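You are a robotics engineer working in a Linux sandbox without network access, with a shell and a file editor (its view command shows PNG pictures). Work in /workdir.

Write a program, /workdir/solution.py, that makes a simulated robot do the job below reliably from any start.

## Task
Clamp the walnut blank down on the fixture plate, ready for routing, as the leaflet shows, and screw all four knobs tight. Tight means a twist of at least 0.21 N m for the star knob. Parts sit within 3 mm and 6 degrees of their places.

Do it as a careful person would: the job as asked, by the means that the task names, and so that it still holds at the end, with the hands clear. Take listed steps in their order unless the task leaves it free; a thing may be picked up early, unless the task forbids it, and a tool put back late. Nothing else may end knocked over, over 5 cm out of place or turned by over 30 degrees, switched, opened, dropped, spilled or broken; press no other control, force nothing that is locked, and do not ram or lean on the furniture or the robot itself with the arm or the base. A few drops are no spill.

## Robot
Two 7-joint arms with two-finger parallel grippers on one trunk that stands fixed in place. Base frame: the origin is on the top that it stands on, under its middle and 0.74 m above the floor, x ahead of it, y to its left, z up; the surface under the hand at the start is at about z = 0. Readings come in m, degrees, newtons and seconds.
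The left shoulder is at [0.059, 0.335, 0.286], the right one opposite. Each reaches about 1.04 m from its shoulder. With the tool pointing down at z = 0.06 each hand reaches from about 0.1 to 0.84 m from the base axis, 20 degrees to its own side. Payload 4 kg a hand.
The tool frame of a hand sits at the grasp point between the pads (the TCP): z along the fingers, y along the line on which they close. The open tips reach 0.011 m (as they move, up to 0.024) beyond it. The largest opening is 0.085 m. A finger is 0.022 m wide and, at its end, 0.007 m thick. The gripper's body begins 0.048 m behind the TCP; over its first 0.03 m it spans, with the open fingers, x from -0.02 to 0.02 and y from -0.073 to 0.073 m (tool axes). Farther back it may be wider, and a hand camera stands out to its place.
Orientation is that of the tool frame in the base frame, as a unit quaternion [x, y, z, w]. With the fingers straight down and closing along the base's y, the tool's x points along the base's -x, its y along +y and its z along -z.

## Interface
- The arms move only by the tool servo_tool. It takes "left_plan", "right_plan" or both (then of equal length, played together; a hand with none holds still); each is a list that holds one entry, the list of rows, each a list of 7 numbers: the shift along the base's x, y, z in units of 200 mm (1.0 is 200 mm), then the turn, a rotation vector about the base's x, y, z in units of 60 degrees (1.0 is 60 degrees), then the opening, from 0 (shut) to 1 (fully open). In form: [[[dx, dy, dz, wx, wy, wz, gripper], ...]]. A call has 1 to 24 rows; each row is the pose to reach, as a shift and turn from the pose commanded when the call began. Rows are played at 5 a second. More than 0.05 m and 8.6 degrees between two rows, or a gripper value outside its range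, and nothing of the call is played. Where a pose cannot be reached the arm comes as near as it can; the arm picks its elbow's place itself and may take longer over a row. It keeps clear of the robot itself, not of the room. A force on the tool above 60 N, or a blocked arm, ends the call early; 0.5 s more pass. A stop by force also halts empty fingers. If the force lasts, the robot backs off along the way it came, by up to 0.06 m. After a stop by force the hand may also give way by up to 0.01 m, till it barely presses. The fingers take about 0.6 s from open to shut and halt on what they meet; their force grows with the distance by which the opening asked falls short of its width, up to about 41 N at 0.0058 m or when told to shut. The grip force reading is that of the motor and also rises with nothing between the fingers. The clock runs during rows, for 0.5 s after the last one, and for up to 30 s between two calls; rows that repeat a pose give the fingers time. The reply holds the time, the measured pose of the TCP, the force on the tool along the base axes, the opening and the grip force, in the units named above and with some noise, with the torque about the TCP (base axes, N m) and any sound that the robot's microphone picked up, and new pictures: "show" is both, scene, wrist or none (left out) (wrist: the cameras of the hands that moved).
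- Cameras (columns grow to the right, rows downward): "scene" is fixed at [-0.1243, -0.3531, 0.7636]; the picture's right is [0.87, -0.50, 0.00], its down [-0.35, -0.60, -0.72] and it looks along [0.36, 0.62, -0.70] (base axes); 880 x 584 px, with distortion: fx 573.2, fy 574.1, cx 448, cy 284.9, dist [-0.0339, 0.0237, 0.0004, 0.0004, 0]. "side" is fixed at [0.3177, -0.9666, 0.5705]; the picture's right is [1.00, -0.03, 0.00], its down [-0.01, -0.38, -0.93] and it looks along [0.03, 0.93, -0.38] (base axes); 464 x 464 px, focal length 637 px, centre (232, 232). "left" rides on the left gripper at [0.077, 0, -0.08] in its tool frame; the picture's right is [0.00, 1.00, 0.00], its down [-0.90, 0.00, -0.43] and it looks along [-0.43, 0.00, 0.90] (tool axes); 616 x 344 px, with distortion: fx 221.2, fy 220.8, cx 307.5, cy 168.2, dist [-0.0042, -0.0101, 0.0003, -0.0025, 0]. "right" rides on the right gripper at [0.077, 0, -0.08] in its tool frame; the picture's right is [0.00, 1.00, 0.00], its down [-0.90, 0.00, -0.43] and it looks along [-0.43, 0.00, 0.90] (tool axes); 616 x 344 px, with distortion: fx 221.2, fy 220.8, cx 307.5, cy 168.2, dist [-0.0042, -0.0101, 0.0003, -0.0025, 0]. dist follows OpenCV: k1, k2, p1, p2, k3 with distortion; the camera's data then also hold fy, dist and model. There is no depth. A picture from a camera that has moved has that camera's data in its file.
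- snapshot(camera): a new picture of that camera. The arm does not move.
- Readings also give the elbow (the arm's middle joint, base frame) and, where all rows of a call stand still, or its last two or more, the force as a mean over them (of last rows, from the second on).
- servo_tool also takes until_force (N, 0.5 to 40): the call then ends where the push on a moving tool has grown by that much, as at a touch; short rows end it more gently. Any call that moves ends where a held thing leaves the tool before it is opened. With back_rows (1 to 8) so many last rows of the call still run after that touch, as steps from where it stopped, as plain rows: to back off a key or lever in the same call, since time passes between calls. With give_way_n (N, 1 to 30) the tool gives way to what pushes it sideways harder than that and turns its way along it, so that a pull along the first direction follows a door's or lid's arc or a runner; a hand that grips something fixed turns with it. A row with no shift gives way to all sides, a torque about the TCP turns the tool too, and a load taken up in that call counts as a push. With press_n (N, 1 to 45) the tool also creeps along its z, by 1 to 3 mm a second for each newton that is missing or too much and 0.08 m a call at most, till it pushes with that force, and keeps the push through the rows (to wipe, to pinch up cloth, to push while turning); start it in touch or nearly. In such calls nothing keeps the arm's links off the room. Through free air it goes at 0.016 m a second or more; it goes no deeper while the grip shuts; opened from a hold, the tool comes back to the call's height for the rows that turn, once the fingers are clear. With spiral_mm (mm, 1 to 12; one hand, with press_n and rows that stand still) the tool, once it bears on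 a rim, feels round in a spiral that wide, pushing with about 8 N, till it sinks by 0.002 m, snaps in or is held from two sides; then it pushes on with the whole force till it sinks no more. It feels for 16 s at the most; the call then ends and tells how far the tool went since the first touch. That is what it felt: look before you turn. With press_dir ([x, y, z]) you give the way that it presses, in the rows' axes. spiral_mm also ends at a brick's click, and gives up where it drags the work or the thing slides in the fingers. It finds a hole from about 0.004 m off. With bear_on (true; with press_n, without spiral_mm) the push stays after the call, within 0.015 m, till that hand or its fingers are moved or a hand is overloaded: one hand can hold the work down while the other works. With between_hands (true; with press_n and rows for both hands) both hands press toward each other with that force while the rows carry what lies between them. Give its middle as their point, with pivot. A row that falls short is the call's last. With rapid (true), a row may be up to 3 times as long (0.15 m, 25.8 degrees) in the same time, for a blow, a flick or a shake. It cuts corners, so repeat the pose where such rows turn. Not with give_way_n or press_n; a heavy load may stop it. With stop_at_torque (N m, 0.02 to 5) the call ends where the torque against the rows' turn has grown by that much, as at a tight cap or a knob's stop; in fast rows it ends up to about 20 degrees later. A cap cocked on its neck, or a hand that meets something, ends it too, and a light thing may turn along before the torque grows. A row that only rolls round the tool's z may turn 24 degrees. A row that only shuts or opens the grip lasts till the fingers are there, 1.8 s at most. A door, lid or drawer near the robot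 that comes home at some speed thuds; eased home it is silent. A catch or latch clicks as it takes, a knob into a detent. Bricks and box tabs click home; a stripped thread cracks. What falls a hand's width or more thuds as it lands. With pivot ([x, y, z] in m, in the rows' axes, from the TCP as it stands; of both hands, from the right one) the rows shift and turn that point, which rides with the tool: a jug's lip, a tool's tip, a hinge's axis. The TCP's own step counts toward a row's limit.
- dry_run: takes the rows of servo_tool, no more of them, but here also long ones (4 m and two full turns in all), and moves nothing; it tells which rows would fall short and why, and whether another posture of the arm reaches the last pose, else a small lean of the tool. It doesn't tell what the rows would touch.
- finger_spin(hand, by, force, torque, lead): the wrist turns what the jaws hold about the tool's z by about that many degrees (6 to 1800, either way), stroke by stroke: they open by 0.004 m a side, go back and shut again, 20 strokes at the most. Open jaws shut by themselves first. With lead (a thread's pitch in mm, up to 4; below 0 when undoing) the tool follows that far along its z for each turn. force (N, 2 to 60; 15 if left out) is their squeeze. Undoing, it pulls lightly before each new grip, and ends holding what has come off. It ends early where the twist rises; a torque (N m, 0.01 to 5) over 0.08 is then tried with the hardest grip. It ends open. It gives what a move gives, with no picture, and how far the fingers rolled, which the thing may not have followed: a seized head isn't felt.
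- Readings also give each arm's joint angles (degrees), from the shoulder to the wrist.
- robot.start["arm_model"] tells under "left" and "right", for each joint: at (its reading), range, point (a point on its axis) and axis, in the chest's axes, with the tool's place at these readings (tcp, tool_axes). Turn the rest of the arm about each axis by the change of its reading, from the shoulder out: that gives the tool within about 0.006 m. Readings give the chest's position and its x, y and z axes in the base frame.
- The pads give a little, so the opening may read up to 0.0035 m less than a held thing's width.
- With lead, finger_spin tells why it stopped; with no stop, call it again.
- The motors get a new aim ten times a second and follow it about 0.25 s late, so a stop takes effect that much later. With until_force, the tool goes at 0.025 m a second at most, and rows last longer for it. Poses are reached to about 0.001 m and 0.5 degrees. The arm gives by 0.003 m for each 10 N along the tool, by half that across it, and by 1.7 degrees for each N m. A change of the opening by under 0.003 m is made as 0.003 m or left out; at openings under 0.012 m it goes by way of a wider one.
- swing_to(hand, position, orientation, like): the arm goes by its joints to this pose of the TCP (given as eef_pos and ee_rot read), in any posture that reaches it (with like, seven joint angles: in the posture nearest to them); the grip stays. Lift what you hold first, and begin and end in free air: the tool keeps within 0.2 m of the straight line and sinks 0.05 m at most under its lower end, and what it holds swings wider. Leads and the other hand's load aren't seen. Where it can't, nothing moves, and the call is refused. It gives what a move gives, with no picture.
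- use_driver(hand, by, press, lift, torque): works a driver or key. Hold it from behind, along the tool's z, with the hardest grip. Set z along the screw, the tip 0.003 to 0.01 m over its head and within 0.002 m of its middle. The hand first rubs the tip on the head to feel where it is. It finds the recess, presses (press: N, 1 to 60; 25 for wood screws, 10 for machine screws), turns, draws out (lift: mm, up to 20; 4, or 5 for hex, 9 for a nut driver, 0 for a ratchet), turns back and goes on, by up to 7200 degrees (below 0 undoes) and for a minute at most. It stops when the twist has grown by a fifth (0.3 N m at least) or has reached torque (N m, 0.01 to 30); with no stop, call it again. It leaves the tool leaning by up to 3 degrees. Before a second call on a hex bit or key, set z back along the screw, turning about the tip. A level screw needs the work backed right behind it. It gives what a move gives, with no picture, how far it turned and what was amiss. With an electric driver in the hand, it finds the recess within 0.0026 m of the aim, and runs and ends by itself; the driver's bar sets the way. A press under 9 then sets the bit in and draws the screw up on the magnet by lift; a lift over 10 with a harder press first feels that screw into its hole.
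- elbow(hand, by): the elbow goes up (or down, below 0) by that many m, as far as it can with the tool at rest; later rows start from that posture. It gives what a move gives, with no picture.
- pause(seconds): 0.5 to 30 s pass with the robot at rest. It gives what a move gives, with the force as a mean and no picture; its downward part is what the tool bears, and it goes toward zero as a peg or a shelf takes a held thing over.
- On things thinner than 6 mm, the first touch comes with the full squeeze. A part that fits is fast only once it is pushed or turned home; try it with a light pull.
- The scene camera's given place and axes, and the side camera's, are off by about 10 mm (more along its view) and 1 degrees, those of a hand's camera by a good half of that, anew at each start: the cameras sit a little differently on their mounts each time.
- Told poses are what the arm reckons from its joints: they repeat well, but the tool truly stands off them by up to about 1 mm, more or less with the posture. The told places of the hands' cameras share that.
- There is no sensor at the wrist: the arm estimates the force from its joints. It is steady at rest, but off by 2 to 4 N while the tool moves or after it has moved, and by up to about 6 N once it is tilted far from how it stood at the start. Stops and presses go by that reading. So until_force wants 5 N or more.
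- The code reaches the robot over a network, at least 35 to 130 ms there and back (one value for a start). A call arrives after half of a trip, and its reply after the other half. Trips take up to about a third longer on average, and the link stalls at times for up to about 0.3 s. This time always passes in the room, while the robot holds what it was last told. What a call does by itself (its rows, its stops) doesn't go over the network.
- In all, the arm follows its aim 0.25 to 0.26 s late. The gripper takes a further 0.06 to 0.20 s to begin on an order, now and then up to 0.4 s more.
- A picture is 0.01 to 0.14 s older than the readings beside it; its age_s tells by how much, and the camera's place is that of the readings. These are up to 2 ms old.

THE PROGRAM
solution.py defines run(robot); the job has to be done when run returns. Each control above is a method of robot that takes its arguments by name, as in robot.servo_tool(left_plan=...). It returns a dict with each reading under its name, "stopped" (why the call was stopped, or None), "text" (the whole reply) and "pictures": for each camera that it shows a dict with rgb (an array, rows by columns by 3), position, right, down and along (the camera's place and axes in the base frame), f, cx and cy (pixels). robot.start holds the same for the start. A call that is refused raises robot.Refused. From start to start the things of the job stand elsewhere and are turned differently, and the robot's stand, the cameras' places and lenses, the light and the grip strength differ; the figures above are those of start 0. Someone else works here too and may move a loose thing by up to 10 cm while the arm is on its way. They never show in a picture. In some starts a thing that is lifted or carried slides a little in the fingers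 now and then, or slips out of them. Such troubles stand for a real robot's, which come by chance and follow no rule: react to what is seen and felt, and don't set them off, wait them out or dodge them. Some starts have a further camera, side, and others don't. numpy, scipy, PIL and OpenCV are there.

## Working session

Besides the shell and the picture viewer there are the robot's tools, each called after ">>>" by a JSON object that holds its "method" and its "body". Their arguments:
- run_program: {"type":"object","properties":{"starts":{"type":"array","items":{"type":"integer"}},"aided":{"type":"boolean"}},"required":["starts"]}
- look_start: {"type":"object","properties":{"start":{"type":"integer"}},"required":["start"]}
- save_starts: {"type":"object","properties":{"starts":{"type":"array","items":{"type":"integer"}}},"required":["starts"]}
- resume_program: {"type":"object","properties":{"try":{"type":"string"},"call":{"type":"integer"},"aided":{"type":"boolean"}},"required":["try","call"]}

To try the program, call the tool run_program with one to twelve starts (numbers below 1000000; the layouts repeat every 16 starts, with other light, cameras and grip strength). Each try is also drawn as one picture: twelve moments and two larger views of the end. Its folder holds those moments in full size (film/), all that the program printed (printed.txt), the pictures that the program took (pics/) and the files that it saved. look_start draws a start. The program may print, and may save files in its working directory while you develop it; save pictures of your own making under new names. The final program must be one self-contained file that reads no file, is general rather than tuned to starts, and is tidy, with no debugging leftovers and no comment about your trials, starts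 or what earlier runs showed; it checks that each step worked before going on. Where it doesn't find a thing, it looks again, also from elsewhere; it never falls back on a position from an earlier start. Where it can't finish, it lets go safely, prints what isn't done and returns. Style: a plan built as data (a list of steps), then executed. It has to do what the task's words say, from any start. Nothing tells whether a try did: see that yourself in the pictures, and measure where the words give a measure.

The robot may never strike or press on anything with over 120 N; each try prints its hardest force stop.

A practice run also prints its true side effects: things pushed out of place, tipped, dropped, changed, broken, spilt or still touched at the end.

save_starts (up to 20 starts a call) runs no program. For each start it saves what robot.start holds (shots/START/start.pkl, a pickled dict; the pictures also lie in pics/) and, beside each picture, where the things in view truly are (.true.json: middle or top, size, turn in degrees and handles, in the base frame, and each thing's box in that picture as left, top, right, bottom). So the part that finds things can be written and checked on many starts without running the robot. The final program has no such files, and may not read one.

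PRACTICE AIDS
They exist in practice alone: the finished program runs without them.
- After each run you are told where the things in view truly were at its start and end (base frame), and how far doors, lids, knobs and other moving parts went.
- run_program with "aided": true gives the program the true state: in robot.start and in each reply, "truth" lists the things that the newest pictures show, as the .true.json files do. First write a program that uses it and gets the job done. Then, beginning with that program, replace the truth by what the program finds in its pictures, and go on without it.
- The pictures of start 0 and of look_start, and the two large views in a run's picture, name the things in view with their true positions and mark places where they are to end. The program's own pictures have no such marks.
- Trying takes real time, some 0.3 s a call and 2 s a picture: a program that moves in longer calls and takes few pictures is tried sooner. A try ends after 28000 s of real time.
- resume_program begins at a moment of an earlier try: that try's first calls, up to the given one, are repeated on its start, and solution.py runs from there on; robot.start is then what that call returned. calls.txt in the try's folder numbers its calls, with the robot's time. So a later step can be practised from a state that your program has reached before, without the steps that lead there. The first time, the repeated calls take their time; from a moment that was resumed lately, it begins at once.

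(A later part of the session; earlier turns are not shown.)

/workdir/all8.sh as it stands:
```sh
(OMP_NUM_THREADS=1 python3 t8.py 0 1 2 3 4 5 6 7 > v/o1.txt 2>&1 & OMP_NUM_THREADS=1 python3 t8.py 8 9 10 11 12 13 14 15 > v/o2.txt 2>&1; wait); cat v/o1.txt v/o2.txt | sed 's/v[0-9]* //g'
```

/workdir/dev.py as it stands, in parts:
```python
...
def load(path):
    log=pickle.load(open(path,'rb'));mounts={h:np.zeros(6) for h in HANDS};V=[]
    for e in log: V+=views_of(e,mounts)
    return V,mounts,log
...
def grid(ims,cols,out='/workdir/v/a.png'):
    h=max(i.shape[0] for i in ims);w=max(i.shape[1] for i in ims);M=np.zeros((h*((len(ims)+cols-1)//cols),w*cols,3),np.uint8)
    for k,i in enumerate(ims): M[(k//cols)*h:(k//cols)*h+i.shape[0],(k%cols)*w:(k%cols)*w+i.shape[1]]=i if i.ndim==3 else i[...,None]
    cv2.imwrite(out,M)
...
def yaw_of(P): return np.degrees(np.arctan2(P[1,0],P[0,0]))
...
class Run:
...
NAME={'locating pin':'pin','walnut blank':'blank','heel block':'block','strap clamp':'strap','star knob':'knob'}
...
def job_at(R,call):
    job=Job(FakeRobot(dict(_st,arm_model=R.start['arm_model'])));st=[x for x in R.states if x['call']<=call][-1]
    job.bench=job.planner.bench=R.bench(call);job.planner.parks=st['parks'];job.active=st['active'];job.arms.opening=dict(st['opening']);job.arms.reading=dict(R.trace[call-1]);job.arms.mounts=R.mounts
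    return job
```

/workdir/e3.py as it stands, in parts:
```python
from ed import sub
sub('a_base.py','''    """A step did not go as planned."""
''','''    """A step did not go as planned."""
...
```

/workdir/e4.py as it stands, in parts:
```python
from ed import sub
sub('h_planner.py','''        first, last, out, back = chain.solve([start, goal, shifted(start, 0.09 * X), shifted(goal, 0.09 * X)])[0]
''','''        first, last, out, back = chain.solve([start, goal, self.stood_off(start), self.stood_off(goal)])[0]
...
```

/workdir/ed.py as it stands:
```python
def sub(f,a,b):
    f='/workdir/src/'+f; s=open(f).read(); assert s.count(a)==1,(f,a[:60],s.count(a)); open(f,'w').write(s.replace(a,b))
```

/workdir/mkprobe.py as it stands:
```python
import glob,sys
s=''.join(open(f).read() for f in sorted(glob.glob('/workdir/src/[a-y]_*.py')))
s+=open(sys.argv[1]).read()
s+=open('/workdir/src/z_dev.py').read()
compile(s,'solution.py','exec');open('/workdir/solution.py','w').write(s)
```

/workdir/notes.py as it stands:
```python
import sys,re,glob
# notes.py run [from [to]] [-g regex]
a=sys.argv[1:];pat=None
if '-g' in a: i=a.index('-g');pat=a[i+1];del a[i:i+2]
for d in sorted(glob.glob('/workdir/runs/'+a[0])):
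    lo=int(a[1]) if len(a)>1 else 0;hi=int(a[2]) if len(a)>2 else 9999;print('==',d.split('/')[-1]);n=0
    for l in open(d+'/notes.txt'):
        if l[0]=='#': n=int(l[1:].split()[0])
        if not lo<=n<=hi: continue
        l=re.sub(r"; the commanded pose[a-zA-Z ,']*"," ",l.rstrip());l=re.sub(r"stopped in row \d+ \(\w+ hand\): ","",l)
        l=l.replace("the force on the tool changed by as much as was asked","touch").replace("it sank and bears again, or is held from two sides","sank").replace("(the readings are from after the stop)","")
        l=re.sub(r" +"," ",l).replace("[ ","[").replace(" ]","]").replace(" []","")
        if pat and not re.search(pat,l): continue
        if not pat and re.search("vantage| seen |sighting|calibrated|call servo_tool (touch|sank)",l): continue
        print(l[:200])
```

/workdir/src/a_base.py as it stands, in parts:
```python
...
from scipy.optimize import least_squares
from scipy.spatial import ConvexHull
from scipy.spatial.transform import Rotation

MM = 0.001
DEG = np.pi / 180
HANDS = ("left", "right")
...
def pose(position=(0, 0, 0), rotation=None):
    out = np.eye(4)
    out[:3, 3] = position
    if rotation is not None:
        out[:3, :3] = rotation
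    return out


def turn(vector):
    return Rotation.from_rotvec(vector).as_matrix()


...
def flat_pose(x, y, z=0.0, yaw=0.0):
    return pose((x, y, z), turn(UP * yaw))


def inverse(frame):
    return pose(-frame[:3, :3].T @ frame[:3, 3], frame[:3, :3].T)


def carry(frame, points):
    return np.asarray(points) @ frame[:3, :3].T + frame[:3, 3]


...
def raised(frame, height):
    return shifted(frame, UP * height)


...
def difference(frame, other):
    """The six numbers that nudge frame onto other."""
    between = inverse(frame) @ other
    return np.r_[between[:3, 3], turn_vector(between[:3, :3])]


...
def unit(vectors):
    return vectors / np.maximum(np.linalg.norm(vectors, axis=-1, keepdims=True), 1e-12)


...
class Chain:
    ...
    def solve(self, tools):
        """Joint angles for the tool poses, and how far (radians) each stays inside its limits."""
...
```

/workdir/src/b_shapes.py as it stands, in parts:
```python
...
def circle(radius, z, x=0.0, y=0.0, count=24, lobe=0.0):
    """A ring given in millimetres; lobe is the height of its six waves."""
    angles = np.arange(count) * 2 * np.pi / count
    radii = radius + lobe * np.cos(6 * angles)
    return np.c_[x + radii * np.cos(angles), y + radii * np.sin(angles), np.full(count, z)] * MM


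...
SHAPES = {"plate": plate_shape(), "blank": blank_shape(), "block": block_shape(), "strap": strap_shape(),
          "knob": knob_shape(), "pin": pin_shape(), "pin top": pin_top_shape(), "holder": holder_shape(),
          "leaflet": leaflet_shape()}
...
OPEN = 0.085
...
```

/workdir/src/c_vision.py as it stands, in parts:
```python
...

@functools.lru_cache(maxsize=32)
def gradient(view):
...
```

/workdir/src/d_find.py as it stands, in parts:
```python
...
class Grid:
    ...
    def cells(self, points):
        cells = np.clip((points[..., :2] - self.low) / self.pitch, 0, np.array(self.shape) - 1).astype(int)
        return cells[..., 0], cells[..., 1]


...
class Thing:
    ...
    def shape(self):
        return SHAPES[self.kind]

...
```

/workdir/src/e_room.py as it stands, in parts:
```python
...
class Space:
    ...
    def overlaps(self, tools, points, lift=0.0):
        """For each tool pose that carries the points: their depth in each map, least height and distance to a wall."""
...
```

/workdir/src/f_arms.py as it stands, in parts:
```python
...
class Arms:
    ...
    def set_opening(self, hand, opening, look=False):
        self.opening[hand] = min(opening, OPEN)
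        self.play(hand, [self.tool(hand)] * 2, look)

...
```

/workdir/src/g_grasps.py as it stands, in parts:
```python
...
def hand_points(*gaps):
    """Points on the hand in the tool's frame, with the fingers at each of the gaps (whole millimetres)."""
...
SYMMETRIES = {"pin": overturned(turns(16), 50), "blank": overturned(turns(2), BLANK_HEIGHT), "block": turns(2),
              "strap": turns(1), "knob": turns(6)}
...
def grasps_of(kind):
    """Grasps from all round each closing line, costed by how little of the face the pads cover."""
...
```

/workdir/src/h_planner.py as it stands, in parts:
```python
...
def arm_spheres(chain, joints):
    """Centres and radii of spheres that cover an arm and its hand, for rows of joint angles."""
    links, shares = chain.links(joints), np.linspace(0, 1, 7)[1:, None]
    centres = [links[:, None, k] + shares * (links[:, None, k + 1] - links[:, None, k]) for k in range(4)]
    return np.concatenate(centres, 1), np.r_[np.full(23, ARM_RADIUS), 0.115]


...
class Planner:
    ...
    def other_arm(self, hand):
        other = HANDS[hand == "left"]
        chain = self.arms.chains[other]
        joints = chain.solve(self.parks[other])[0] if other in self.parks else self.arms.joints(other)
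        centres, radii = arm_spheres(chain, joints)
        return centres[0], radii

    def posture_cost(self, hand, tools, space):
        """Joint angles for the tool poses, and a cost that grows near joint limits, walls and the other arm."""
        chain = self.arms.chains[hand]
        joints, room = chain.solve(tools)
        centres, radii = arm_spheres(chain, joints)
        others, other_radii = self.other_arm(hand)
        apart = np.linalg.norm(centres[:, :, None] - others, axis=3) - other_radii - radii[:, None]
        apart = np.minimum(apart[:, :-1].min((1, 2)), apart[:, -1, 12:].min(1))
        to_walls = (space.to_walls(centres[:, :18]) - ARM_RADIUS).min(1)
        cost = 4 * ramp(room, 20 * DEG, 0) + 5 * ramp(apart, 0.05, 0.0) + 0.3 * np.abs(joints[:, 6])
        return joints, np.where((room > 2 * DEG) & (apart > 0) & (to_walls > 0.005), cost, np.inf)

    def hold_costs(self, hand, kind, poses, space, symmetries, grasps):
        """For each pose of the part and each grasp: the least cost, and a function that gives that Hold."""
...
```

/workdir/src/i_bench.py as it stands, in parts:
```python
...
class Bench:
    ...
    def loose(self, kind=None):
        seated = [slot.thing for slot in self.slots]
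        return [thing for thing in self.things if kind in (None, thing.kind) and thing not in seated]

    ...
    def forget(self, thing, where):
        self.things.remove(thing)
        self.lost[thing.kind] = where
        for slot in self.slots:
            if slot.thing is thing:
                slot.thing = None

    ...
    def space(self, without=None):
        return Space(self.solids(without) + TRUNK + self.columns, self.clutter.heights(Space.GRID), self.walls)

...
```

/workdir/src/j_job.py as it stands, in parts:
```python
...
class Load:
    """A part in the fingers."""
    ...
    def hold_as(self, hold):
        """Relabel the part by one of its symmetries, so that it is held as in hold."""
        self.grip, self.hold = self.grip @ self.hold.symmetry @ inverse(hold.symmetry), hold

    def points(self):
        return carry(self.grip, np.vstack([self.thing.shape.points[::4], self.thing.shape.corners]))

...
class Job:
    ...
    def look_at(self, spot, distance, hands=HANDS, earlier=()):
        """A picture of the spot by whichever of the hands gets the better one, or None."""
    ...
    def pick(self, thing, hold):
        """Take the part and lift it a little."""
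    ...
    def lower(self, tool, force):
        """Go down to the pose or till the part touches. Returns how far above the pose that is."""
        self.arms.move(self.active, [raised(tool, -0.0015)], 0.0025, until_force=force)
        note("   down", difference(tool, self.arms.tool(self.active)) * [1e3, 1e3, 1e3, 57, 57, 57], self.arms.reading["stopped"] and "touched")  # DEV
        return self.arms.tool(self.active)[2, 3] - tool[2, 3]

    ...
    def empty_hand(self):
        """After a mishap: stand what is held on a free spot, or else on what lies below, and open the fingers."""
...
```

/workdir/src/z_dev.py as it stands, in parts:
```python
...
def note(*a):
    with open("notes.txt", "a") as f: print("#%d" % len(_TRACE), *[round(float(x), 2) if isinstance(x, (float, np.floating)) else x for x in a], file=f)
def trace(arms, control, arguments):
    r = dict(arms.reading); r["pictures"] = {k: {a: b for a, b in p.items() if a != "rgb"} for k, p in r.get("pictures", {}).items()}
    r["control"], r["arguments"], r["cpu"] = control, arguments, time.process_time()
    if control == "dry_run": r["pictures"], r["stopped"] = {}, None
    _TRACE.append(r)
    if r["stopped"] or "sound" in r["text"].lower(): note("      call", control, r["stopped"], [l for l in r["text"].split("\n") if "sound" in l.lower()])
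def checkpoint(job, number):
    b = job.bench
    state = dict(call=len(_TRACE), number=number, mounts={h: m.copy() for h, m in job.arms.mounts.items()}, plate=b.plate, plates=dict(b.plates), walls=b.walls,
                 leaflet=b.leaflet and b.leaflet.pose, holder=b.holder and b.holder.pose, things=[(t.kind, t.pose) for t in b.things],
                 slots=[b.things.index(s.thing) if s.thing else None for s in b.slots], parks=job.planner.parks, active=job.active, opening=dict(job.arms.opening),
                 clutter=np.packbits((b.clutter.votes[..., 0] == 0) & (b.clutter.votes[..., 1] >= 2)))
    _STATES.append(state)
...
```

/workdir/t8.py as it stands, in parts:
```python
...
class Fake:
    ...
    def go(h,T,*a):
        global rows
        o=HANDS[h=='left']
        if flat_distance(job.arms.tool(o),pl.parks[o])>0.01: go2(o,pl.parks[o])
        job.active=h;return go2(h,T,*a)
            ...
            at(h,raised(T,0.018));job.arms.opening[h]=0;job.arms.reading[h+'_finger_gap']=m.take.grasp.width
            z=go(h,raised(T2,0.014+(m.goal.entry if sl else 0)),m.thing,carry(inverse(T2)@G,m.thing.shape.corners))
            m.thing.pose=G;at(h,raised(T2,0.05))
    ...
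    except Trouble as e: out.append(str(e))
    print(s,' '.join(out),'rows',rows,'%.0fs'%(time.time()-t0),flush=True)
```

```bash
cd /workdir && head -12 runs/021_start119/printed.txt; python3 - <<'E'
import pickle,numpy as np
s,t,st=pickle.load(open('runs/021_start119/trace.pkl','rb'))
for k,r in enumerate(t[:14]+t[-5:]): print(k,r['control'],r['t'],np.round(r['left_joint angles']),np.round(np.array(r['left_eef_pos'])*1000,1))
print(s.get('arm_model',{}).get('left',{}).get('range'))
s,t,st=pickle.load(open('runs/019_start119/trace.pkl','rb'))
print(s['arm_model']['left']['range'],s['arm_model']['right']['range'])
import glob
for f in sorted(glob.glob('runs/019*/trace.pkl')):
    s,t,st=pickle.load(open(f,'rb'))
    for k,r in enumerate(t):
        if r['control']=='finger_spin' and t[k-1]['control']!='finger_spin':
            h=r['arguments']['hand'];print(f[9:17],k+1,h,np.round(t[k-1][h+'_joint angles']),'->',np.round(r[h+'_joint angles']),r['fingers rolled'],r['strokes'],round(r['t']-t[k-1]['t']),(r['stopped'] or '')[:30])
E
```

```text
  over [ 0.2 -0.4 14.6] [ 1. -2.  0.] [  4. -77.] [273  26  89] y175 t0  
offset (0, 0)
  touch [-0.5 -0.7  0.2] [-1. -2.  1.] [  4. -78.] [272  25  74] y176 t0 the force on the tool changed by as much 
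  press [-0.5 -0.7  0.2] [-3. -3.  4.] [  4. -78.] [272  25  74] y176 t0  
  turned [ 0.3  0.1 -0.3] [ 1. -0.  4.] [-38.  39.] [272  25  74] y26 t0  
  rest [ 0.3  0.1 -0.3] [ 1. -0.  4.] [-38.  39.] [272  25  74] y26 t0  
  pulled [ 0.3  0.2 -0.3] [ 2. -1. -5.] [-38.  39.] [272  25  74] y26 t0  
  undone [ 0.  -1.3  4.2] [-0. -2.  0.] [ 78. -74.] [272  25  78] y-134 t0  
  lifted [-0.3 -0.2 11.5] [ 1. -1.  0.] [ 79. -74.] [272  26  85] y-134 t0  
offset (0.0015, 0)
  touch [-0.2 -0.5  0.5] [-2. -2.  1.] [ 66. -31.] [272  25  74] y176 t0 the force on the tool changed by as much 
  press [-0.2 -0.5  0.5] [-4. -3.  6.] [ 66. -31.] [272  25  74] y176 t0  
0 servo_tool 1064.2 [ 58.  25.   4. 117.  -3.  38. -77.] [272.2  25.2 109.7]
1 servo_tool 1065.4 [ 58.  26.   4. 118.  -3.  36. -78.] [272.1  25.4 100.8]
2 servo_tool 1067.1 [ 58.  27.   4. 118.  -3.  35. -78.] [271.5  24.9  95.3]
3 servo_tool 1068.3 [ 58.  27.   4. 118.  -3.  35. -78.] [271.5  24.9  95.3]
4 servo_tool 1072.8 [ 27.  33. -38. 117.  31.  40.  39.] [272.3  25.7  94.8]
5 servo_tool 1073.8 [ 27.  33. -38. 117.  31.  40.  39.] [272.3  25.7  94.8]
6 servo_tool 1075.3 [ 27.  33. -38. 117.  31.  40.  39.] [272.3  25.8  94.8]
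7 servo_tool 1076.3 [ 27.  33. -38. 117.  31.  40.  39.] [272.3  25.8  94.8]
8 servo_tool 1079.4 [104.  49.  78. 119. -56.  62. -74.] [272.   24.3  99.3]
9 servo_tool 1081.0 [104.  48.  79. 119. -54.  63. -74.] [271.7  25.4 106.6]
10 servo_tool 1083.3 [ 99.  41.  67. 119. -48.  54. -31.] [273.4  25.6 101.1]
11 servo_tool 1084.9 [ 99.  41.  66. 119. -49.  53. -31.] [271.8  25.1  95.6]
12 servo_tool 1086.1 [ 99.  41.  66. 119. -49.  53. -31.] [271.8  25.1  95.6]
13 servo_tool 1090.6 [ 69.  27.  19. 118. -15.  36.  84.] [272.4  25.4  94.9]
14 servo_tool 1145.6 [103.  47.  74. 119. -54.  59. -25.] [271.4  24.8  95.8]
15 finger_spin 1154.6 [ 47.  27. -11. 118.   9.  35.  90.] [273.   25.9  95.1]
16 finger_spin 1187.0 [ 33.  31. -31. 118.  26.  38.  73.] [272.1  25.3  94.3]
17 finger_spin 1250.3 [ 12.  49. -69. 117.  57.  57. 164.] [271.7  24.9  92.8]
18 finger_spin 1290.1 [ 17.  42. -57. 117.  48.  49. 117.] [271.7  25.2  91.1]
[[-175.0, 175.0], [-126.0, 126.0], [-175.0, 175.0], [2.0, 145.0], [-175.0, 175.0], [-117.0, 117.0], [-175.0, 175.0]]
[[-175.0, 175.0], [-126.0, 126.0], [-175.0, 175.0], [2.0, 145.0], [-175.0, 175.0], [-117.0, 117.0], [-175.0, 175.0]] [[-175.0, 175.0], [-126.0, 126.0], [-175.0, 175.0], [2.0, 145.0], [-175.0, 175.0], [-117.0, 117.0], [-175.0, 175.0]]
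start112 201 left [  3.  32. -28. 114.  23.  40. -16.] -> [-18.  48. -66. 114.  55.  56. 164.] 930.0 6 63 
start112 219 left [  4.  26.  -8. 120.   6.  34.  -1.] -> [-33.  47. -66. 117.  54.  56. 172.] 940.0 6 63 
start112 238 right [ 44.  52. -36.  75.  32.  63. -24.] -> [  80.   49.   33.   78.  -27.   60. -174.] 910.0 6 63 
start112 267 right [ 62.  58. -11.  52.  10.  70. -11.] -> [  76.   58.   25.   55.  -23.   70. -164.] 890.0 6 62 
start116 205 left [ 33.  34. -18. 105.  14.  43. -14.] -> [  8.  52. -64. 103.  53.  62. 163.] 930.0 6 62 
start116 223 left [ 52.  36. -15. 101.  12.  44. -13.] -> [ 26.  53. -63. 100.  54.  62. 162.] 930.0 6 63 
start116 243 left [ 76.  29.  28. 117. -21.  38.  25.] -> [ 13.  50. -69. 114.  56.  59. 170.] 940.0 6 63 
start116 265 left [ 66.  41.  21.  91. -17.  52.  21.] -> [ 23.  53. -54.  90.  46.  62. 161.] 910.0 6 64 
start119 234 left [ 20.  38. -37. 105.  31.  47. -28.] -> [  6.  54. -66. 105.  57.  63. 170.] 940.0 6 64 
start119 250 left [ 29.  27.  -8. 117.   6.  35. -11.] -> [ -8.  49. -69. 116.  56.  58. 170.] 950.0 6 64 
start119 268 left [ 41.  28. -19. 117.  14.  37. -10.] -> [ 28.  61. -75. 111.  66.  88. 150.] 220.0 2 11 the arm has no room for the st
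start119 288 left [ 28.  61. -75. 111.  66.  88. 150.] -> [ 28.  61. -75. 111.  66.  88. 150.] 0.0 0 2 the jaws are shut, and hold no
start119 342 left [ 60.  27.   6. 118.  -5.  36.  10.] -> [ 12.  50. -69. 116.  57.  58. 169.] 940.0 6 64 
start123 215 left [ 34.  34. -17. 104.  14.  43. -14.] -> [  8.  52. -63. 104.  53.  60. 163.] 930.0 6 64 
start123 218 left [  8.  52. -63. 104.  54.  60. 162.] -> [ 22.  39. -36. 105.  32.  46.  66.] 296.0 4 39 the twist at the wrist rose to
start123 234 left [ 76.  36.  20. 102. -16.  46.  13.] -> [ 27.  51. -60. 101.  52.  60. 163.] 930.0 6 63 
start123 263 right [ 28.  38. -45. 111.  38.  46. -35.] -> [  88.   36.   44.  112.  -34.   46. -176.] 930.0 6 64 
start123 302 right [ 15.  35. -36. 112.  31.  43. -24.] -> [  76.   39.   54.  114.  -41.   49. -175.] 940.0 6 64 
start125 209 right [ 51.  49. -22.  76.  19.  59. -16.] -> [  80.   50.   35.   77.  -30.   62. -172.] 910.0 6 64 
start125 227 right [ 50.  53. -10.  62.   9.  65.  -0.] -> [  67.   56.   30.   62.  -26.   69. -159.] 900.0 6 64 
start125 246 right [ 62.  58. -12.  52.  11.  71. -12.] -> [  75.   59.   23.   53.  -20.   72. -156.] 880.0 6 63 
start125 269 left [-13.  30. -32. 119.  26.  38. -21.] -> [-33.  48. -68. 118.  56.  56. 169.] 940.0 6 64 
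```

```bash
cd /workdir && python3 - <<'E'
import re
s=open('t8.py').read()
s=s.replace("""z=go(h,raised(T2,0.014+(m.goal.entry if sl else 0)),m.thing,carry(inverse(T2)@G,m.thing.shape.corners))""","""L=Load(m.thing,m.take,inverse(T)@m.thing.pose);L.hold_as(m.leave)
            z=go(h,raised(T2,0.014+(m.goal.entry if sl else 0)),L)""")
s=s.replace("'%.0fs'%(time.time()-t0)","'%.0fs'%(time.time()-t0),'%dMB'%(__import__('resource').getrusage(0).ru_maxrss/1024)")
open('t8.py','w').write(s)
E
time bash all8.sh; python3 - <<'E'
import pickle
s,t,st=pickle.load(open('/workdir/runs/019_start119/trace.pkl','rb'))
for r in t[269:285]:
    for x in r.get('truth',[]):
        if x['name']=='star knob' and x['tilt']>5: print(x);break
    else: continue
    break
E
```

```text
0 | pin L5/15° L3/15° | blank L5/15° | block L2 L2 L3/15° L6/15° | strap L3 L5 L11 L34 | knob L0 R2 R3 R17>/15° R2 rows 541 47s 441MB
1 | pin R0 R2 | blank R4/15° | block R1 R2 R8/15° L11/30°^25 | strap L3 L3 L5 L6/15° | knob L1 L3 R5 R6^25 rows 546 43s 441MB
2 | pin R0 R2 | blank R2 | block R0 R1 R3/15° L8/15°^21 | strap L3 L3 R8/15° R11/30° | knob L2 L0 L16>/15° R2 R21>/30° R0 rows 669 64s 479MB
3 | pin R0 R2 | blank L5 | block L2 R3 R2 L9/30° | strap L2 L3 R8/15° R16/15° | knob L2 L0 L1 L20>/30° R2 rows 696 52s 479MB
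4 | pin R0 R2 | blank R2 | block R0 R1 L3^18 L3/15° | strap L6/15° L6/15° L6 R10/15° | knob L2 L1 L1 L3 rows 545 41s 479MB
5 | pin R0 R2 | blank R2 | block R0 R2 R3 R6/15° | strap L4 L4 L18w L24/15°w | knob L3 R8 R7^22 R24>/30° R1 rows 628 49s 479MB
6 | pin R0 R2 | blank R20 | block R0 R3 R4/15° L5/15° | strap L3 L3 L8/15° L13/30° | knob L0 L1 R5^22 R6 rows 531 38s 479MB
7 | pin R0 R3/15° | blank L7/15° | block R3 R1 R3/15° R13 | strap L4 L4 L7/15° L9/15° | knob L0 L0 L0 L2 rows 638 40s 479MB
8 | pin R0 R2 | blank R4 | block R0 R3 R5/15° R5 | strap L5 L10 R10 L15/15° | knob L0 L1 R8 L17>/15° R2 rows 699 56s 439MB
9 | pin R0 R3/15° | blank R1 | block R1 R2 R4/15° L5 | strap L3 L4 L4 L9 | knob L0 L1 R2 R3 rows 530 43s 439MB
10 | pin R1 R3/15° | blank R4 | block R1 L2 R7 L14/45° | strap L3 R10/15° R21w R34/15° | knob L2 L10 L15>/15°^30 L0 L18>/30° L0 rows 697 64s 477MB
11 | pin R0 R2 | blank R2 | block R1 R2 L6/15° L8/30° | strap L2 R8/15° R6/15° L18/30° | knob L0 L0 R23>/30° R0 L29>/45°^25 R2 rows 799 61s 477MB
12 | pin R1 R3/15° | blank R3 | block R1 L4 L3/15° R9/15° | strap R5 R7/15° L10 L16/30° | knob L0 L1 L1 R7^19 rows 584 41s 477MB
13 | pin L5/15° L3/15° | blank L5/15° | block L1^20 R2 L6/15° L7 | strap L3 R5 R3 R6 | knob R0 R0 R0 L2 rows 621 39s 477MB
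14 | pin L3 L3/15° | blank L5/15° | block L1 L1 L3/15° L5/15° | strap L3 L9/15° L13/30° R31>/15° L8/15° | knob L1 L2 L5 L21>/15° L3 rows 598 55s 704MB
15 | pin R0 R2 | blank R2 | block R1 R1 L3 R8/15° | strap R3^20 L5 L4 L11/30°^19 | knob L1 L3 R32^19 R21>/30° R0 rows 695 47s 704MB
{'name': 'star knob', 'centre': [0.252, 0.057, 0.039], 'size': [0.03, 0.034, 0.027], 'yaw': 89.0, 'tilt': 90, 'foot_top_z': [0.024, 0.054]}
real	6m47.623s
user	12m32.947s
sys	0m19.231s
```

```bash
cd /workdir && python3 - <<'E'
from ed import sub
sub('h_planner.py','''        chain = self.arms.chains[hand]
        joints, room = chain.solve(tools)
        centres, radii = arm_spheres(chain, joints)
        others, other_radii = self.other_arm(hand)
        apart = np.linalg.norm(centres[:, :, None] - others, axis=3) - other_radii - radii[:, None]
''','''        if len(tools) > 1000:
            halves = [self.posture_cost(hand, some, space) for some in np.array_split(tools, 2)]
            return tuple(map(np.concatenate, zip(*halves)))
        chain = self.arms.chains[hand]
        joints, room = chain.solve(tools)
        centres, radii = arm_spheres(chain, joints)
        others, other_radii = self.other_arm(hand)
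        apart = cdist(centres.reshape(-1, 3), others).reshape(len(tools), len(radii), -1) - other_radii - radii[:, None]
''')
sub('a_base.py','from scipy.spatial import ConvexHull\n','from scipy.spatial import ConvexHull\nfrom scipy.spatial.distance import cdist\n')
E
sed -i 's/lru_cache(maxsize=32)/lru_cache(maxsize=24)/' src/*.py
python3 notes.py '019_start122' 95 260 -g 'move|TROUBLE|call|STEP' | cut -c1-200 | head -70; cat runs/019_start122/printed.txt | head -30
```

```text
== 019_start122
#106 STEP fit block 3 of 4 341.5
#106 move block right [261.73 156.43 15.13] -> [-80. 45. 17.] cost 7.2 lean [0] 40.0 50.0
#123 call servo_tool touch
#125 STEP fit block 4 of 4 384.4
#125 move block left [128.2 265.45 15.14] -> [-80. -45. 17.] cost 13.7 lean [45] 40.0 50.0
#139 call servo_tool touch
#142 STEP fit strap 1 of 4 485.0
#142 move strap left [287.23 -327.09 5.74] -> [-48. 45. 43.] cost 3.5 lean [0] 24.0 34.0
#158 STEP fit strap 2 of 4 520.7
#158 move strap right [250.34 -482.49 6.39] -> [-48. -45. 43.] cost 13.4 lean [15] 24.0 34.0
#167 call servo_tool the held thing left the tool
#167 TROUBLE the part slipped out of the fingers
#168 move strap right [242.42 -442.74 5.36] -> [-48. -45. 43.] cost 17.6 lean [15] 24.0 34.0
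#183 STEP fit strap 3 of 4 574.9
#183 move strap right [368.71 -498.51 6.5] -> [48. -45. 43.] cost 33.8 lean [15] 24.0 34.0
#186 call servo_tool the force on the tool passed its limit at 77 N
#186 TROUBLE the right arm was stopped: the force on the tool passed its limit at 77 N 
#186 move strap right [368.13 -497.32 5.31] -> [48. 45. 43.] cost 34.0 lean [0] 24.0 34.0
#201 STEP fit strap 4 of 4 610.1
#201 TROUBLE no hand can bring a strap to its place
#201 TROUBLE no hand can bring a strap to its place
#201 TROUBLE no hand can bring a strap to its place
#201 TROUBLE no hand can bring a strap to its place
#201 TROUBLE no hand can bring a strap to its place
#201 TROUBLE no hand can bring a strap to its place
#201 TROUBLE no hand can bring a strap to its place
#201 TROUBLE no hand can bring a strap to its place
#201 TROUBLE no hand can bring a strap to its place
#201 TROUBLE no hand can bring a strap to its place
#201 TROUBLE no hand can bring a strap to its place
#201 TROUBLE no hand can bring a strap to its place
Trying again: the part slipped out of the fingers.
Trying again: the right arm was stopped: stopped in row 2 (right hand): the force on the tool passed its limit at 77 N (the readings are from after the stop); the commanded pose is now the measured one.
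Trying again: no hand can bring a strap to its place.
Trying again: no hand can bring a strap to its place.
Trying again: no hand can bring a strap to its place.
Trying again: no hand can bring a strap to its place.
Trying again: no hand can bring a strap to its place.
Trying again: no hand can bring a strap to its place.
Trying again: no hand can bring a strap to its place.
Trying again: no hand can bring a strap to its place.
Trying again: no hand can bring a strap to its place.
Trying again: no hand can bring a strap to its place.
Trying again: no hand can bring a strap to its place.
Trying again: no hand can bring a strap to its place.
Stopped: a strap would not go to its place. Not done: fit strap 4 of 4, fit knob 1 of 4, fit knob 2 of 4, fit knob 3 of 4, fit knob 4 of 4, check the finished work.
real 1659 cpu 198 sim 648
```

```bash
cd /workdir && cat > t24.py <<'E'
from dev import *
R=Run('019_start122');job=job_at(R,201);b=job.bench
th=b.loose('strap')[0];print(th.pose[:3,3]*1000,yaw_of(th.pose),b.leaflet.pose[:3,3]*1000,yaw_of(b.leaflet.pose),b.plate[:3,3]*1000,b.walls)
sp=b.space(th)
def hm(sp,k): return np.clip((sp.tops[...,k]+0.0)*1800+40*(sp.tops[...,k]>0),0,255).astype(np.uint8)
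im=np.dstack([hm(sp,0),hm(sp,0),hm(sp,5)])
for t in b.loose():
    c=sp.GRID.cells(t.middle);cv2.circle(im,(int(c[1]),int(c[0])),2,(0,255,0),-1)
im=cv2.resize(im[::-1,::-1][40:460,380:960],None,fx=2,fy=2,interpolation=cv2.INTER_NEAREST);cv2.imwrite('v/a.png',im)
for h in HANDS:
    c,hold=job.planner.hold_costs(h,'strap',[th.pose],sp,SYMMETRIES['strap'],grasps_of('strap'));print(h,np.sort(c[0])[:5])
    free=[s for s in b.slots if s.kind=='strap' and s.thing is None]
    c,hold=job.planner.hold_costs(h,'strap',[b.plate@s.pose for s in free],b.space(),SYMMETRIES['strap'],grasps_of('strap'));print(h,'seat',np.sort(c[0])[:5])
E
python3 t24.py
```

```text
[442.68 -70.1   -1.09] -101.02100914334156 [ 487.46 -130.22    4.12] 0.08087712918561882 [ 320.47 -130.65   -0.01] [0.69 0.59]
left [inf inf inf inf inf]
left seat [2.51 2.85 3.22 3.52 3.55]
right [inf inf inf inf inf]
right seat [3.76 3.99 4.35 4.43 4.99]
```

View /workdir/v/a.png

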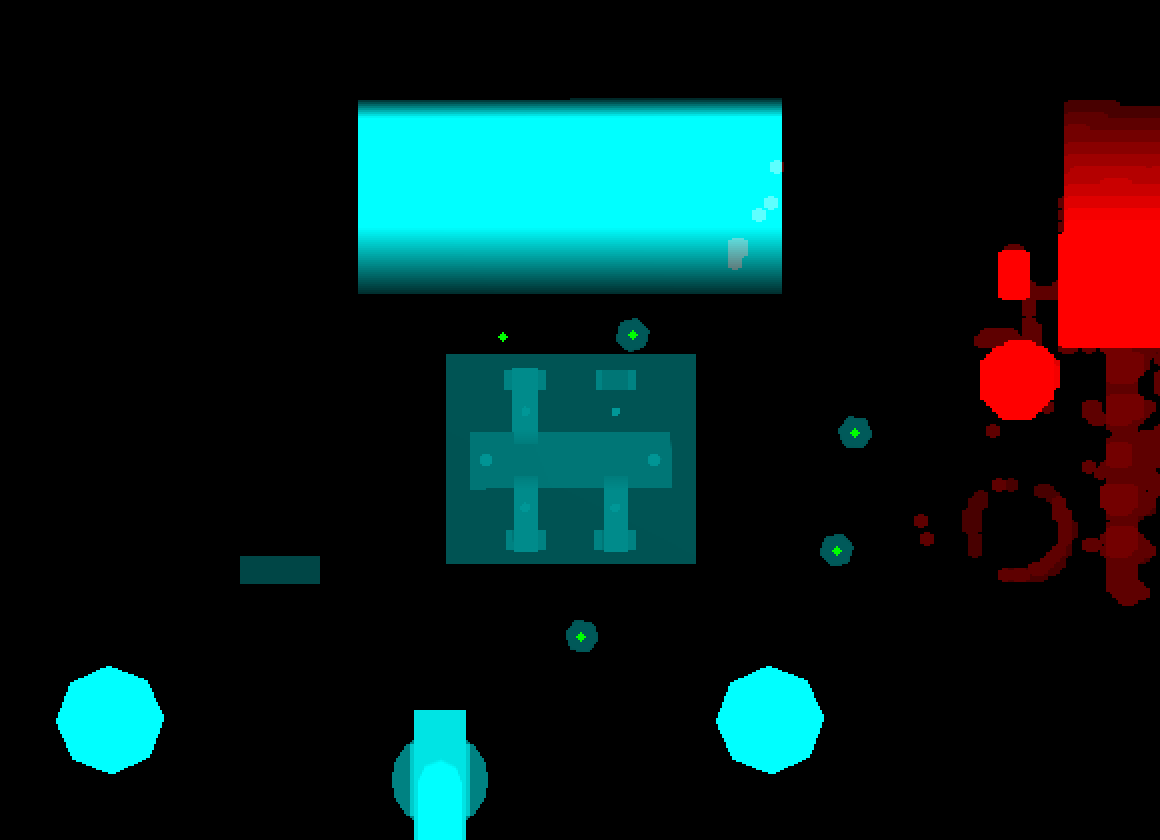

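```bash
cd /workdir && cat >> t24.py <<'E'
th.pose[2,3]=0
for call in (60,125,142,201):
  job=job_at(R,call);b=job.bench;t2=min(b.loose('strap'),key=lambda t:np.linalg.norm(t.middle-th.middle));z=t2.pose[2,3]
  for zz in (z,0):
    t2.pose[2,3]=zz
    for h in HANDS:
        c,hold=job.planner.hold_costs(h,'strap',[t2.pose],b.space(t2),SYMMETRIES['strap'],grasps_of('strap'));g=np.argmin(c[0]);print(call,round(zz*1e3,1),h,np.sort(c[0])[:4],grasps_of('strap')[g].width)
for f in sorted(glob.glob('runs/019*/trace.pkl')):
    R=Run(f.split('/')[1]);T=[t for r in [R.start]+R.trace for t in r.get('truth',[]) if t['name']=='fixture leaflet']
    if T and R.states[-1]['leaflet'] is not None:
        t=T[0];P=flat_pose(*t['centre'][:2],0,(t['yaw']+90)*DEG)@flat_pose(-0.0965,0);print(f,difference(P,R.states[-1]['leaflet'])*[1e3,1e3,1e3,57,57,57],t['size'])
E
python3 t24.py
```

```text
[442.68 -70.1   -1.09] -101.02100914334156 [ 487.46 -130.22    4.12] 0.08087712918561882 [ 320.47 -130.65   -0.01] [0.69 0.59]
left [inf inf inf inf inf]
left seat [2.51 2.85 3.22 3.52 3.55]
right [inf inf inf inf inf]
right seat [3.76 3.99 4.35 4.43 4.99]
60 0.0 left [ 9.67 11.74 23.74   inf] 0.075
60 0.0 right [ 9.71 11.85 24.82   inf] 0.075
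60 0.0 left [ 9.67 11.74 23.74   inf] 0.075
60 0.0 right [ 9.71 11.85 24.82   inf] 0.075
125 0.0 left [ 9.67 11.74 23.74   inf] 0.075
125 0.0 right [ 9.71 11.85 24.82   inf] 0.075
125 0.0 left [ 9.67 11.74 23.74   inf] 0.075
125 0.0 right [ 9.71 11.85 24.82   inf] 0.075
142 0.0 left [ 9.67 11.74 23.74   inf] 0.075
142 0.0 right [ 9.71 11.85 24.82   inf] 0.075
142 0.0 left [ 9.67 11.74 23.74   inf] 0.075
142 0.0 right [ 9.71 11.85 24.82   inf] 0.075
201 0.0 left [ 9.67 11.74 25.74   inf] 0.075
201 0.0 right [ 9.71 11.85 26.82   inf] 0.075
201 0.0 left [ 9.67 11.74 25.74   inf] 0.075
201 0.0 right [ 9.71 11.85 26.82   inf] 0.075
runs/019_start112/trace.pkl [0.37 2.48 4.01 0.16 0.84 0.26] [0.42, 0.193, 0.265]
runs/019_start116/trace.pkl [ 0.07  0.78  4.27 -0.03  0.77  0.2 ] [0.42, 0.193, 0.265]
runs/019_start118/trace.pkl [ 0.9  -1.38  4.42  0.1   0.88 -0.39] [0.42, 0.193, 0.265]
runs/019_start119/trace.pkl [1.13 0.95 3.71 0.13 0.9  0.21] [0.42, 0.193, 0.265]
runs/019_start122/trace.pkl [-0.04 -0.22  4.12 -0.21  1.08  0.08] [0.42, 0.193, 0.265]
runs/019_start123/trace.pkl [ 1.11 -0.87  4.2   0.04  1.04 -0.18] [0.42, 0.193, 0.265]
runs/019_start125/trace.pkl [ 2.17 -0.55  4.24 -0.03  0.79  0.26] [0.42, 0.193, 0.265]
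```

```bash
cd /workdir && cat > t25.py <<'E'
from dev import *
for f in sorted(glob.glob('runs/0[12]*/trace.pkl')):
    try: s,t,st=pickle.load(open(f,'rb'))
    except Exception as e: continue
    for k,r in enumerate(t):
        if 'held thing left' in (r['stopped'] or ''):
            h=[x for x in HANDS if x+'_plan' in r['arguments']][0];rows=np.array(r['arguments'][h+'_plan'][0])
            print(f[5:17],k+1,h,'from',np.round(np.array(t[k-1][h+'_eef_pos'])*1e3),'to',np.round(np.array(r[h+'_eef_pos'])*1e3),'dt %.1f'%(r['t']-t[k-1]['t']),len(rows),r['stopped'][:20],'| closed at',[round(r['t']-q['t'],1) for q in t[max(0,k-3):k]],[l for l in r['text'].split('\n') if 'sound' in l.lower()])
            p=np.array(r[h+'_eef_pos'])
            for q in t[k:k+12]:
                T=[x for x in q.get('truth',[]) if x['name'] in NAME and np.linalg.norm(np.array(x['centre'][:2])-p[:2])<0.1]
                if T:
                    for x in T: print('     ',x['name'],x['centre'],x['yaw'],x['tilt'])
                    break
E
python3 t25.py
```

```text
011_start1/t 40 left from [306. -45.  35.] to [306. -46.  36.] dt 1.9 3 stopped in row 3 (le | closed at [4.2, 3.1, 1.9] []
011_start1/t 43 left from [306. -46.  34.] to [306. -42.  62.] dt 1.0 3 stopped in row 3 (le | closed at [3.3, 2.1, 1.0] []
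011_start1/t 81 right from [307. -44.  35.] to [304. -45.  62.] dt 0.9 3 stopped in row 3 (ri | closed at [3.8, 2.1, 0.9] []
012_start3/t 50 left from [421. 351.  41.] to [436. 261.  98.] dt 1.5 16 stopped in row 5 (le | closed at [4.1, 2.4, 1.5] []
015_start104 31 right from [ 319. -600.  113.] to [ 318. -600.  146.] dt 0.9 4 stopped in row 3 (ri | closed at [3.2, 2.0, 0.9] []
019_start118 180 left from [ 143. -253.   44.] to [ 215. -174.   88.] dt 2.1 22 stopped in row 7 (le | closed at [5.0, 3.7, 2.1] []
      strap clamp [0.189, -0.209, 0.012] 154.0 90
      star knob [0.178, -0.152, 0.014] 11.0 0
      star knob [0.256, -0.2, 0.014] -119.0 0
019_start119 75 left from [316. 522.  25.] to [316. 521.  45.] dt 2.6 3 stopped in row 3 (le | closed at [7.1, 4.1, 2.6] []
      walnut blank [0.32, 0.532, 0.009] 140.0 0
019_start122 167 right from [ 259. -477.   45.] to [ 285. -432.   80.] dt 1.6 16 stopped in row 4 (ri | closed at [4.7, 3.1, 1.6] []
      strap clamp [0.244, -0.442, 0.006] -74.0 180
      star knob [0.347, -0.414, 0.014] 113.0 0
      star knob [0.229, -0.396, 0.014] -167.0 0
```

```bash
cd /workdir && cat > p_drop.py <<'E'

def drop(job, kind, where):
    arms, bench, planner = job.arms, job.bench, job.planner
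    rng = np.random.default_rng(int(arms.reading["t"] * 10))
    try:
        fallen = getattr(job, "fallen", []); job.fallen = fallen
        options = []
        for thing in bench.loose(kind):
            if thing in fallen: continue
            for hand in HANDS:
                costs, hold = planner.hold_costs(hand, kind, [thing.pose], bench.space(thing), SYMMETRIES[kind], grasps_of(kind))
                options.append((costs.min() + 2 * (hand != job.active), thing, hold(0, np.argmin(costs))))
        _, thing, hold = min(options, key=lambda o: o[0])
        job.pick(thing, hold)
        hand, tool = hold.hand, arms.tool(hold.hand)
        space = bench.space(thing)
        toward = unit((bench.plate[:3, 3] - tool[:3, 3]) * [1, 1, 0])
        if where == "bench": spot = tool[:3, 3] + toward * rng.uniform(0.0, 0.04)
        elif where == "edge":
            local = carry(inverse(bench.plate), tool[:3, 3]); k = max(abs(local[0]) / 0.105, abs(local[1]) / 0.125)
            spot = carry(bench.plate, local / k) + toward * rng.uniform(-0.012, 0.004)
        else: spot = bench.plate[:3, 3] + [rng.uniform(-0.07, 0.03), rng.uniform(-0.08, 0.08), 0]
        goal = pose((*spot[:2], 0.1), turn(tool[:3, 1] * rng.uniform(-35, 35) * DEG) @ tool[:3, :3])
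        depths, lows, _ = space.overlaps(goal[None], np.vstack([hand_points(85, 30), job.load.points()]))
        goal = raised(goal, max(depths[0, [2, 6]].max(), -lows[0]) + rng.uniform(0.025, 0.05))
        job.go(hand, goal, look=False)
        arms.held = job.load = None
        bench.forget(thing, goal[:3, 3])
        arms.set_opening(hand, OPEN)
        checkpoint(job, -1); note("DROP", kind, where, goal[:3, 3] * 1000)
        views = []
        for distance in (0.22, 0.26, 0.22):
            view = job.look_at(goal[:3, 3] * [1, 1, 0], distance, earlier=[v.tool for v in views])
            if view: views.append(view); note("  DROPVIEW", kind)
        name = {"pin": "locating pin", "blank": "walnut blank", "block": "heel block", "strap": "strap clamp", "knob": "star knob"}[kind]
        for t in arms.reading["truth"]:
            if t["name"] == name and all(np.linalg.norm(o.middle - t["centre"]) > 0.008 for o in bench.things):
                note("  DROPTRUTH", kind, t["centre"], t["yaw"], t["tilt"])
                other = Thing(kind, flat_pose(*t["centre"]) @ pose(-SHAPES[kind].middle)); fallen.append(other); bench.things.append(other)
                bench.clutter.votes[:5, np.linalg.norm(bench.clutter.grid.points(0)[..., :2] - t["centre"][:2], axis=2) < SHAPES[kind].radius * (kind != "blank")] = [0, 2]
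    except Trouble as trouble:
        note("TROUBLE", trouble); job.empty_hand()

_DROPS = [("pin", "bench"), ("block", "bench"), ("strap", "edge"), ("knob", "bench"), ("block", "edge"), ("pin", "plate"), ("knob", "plate"), ("strap", "bench"), ("block", "plate"), ("knob", "edge"), ("strap", "plate"), ("blank", "edge")]
PLAN = PLAN[:4] + [("drop", drop, d) for d in _DROPS]
E
python3 mkprobe.py p_drop.py
```

```text
(no output)
```

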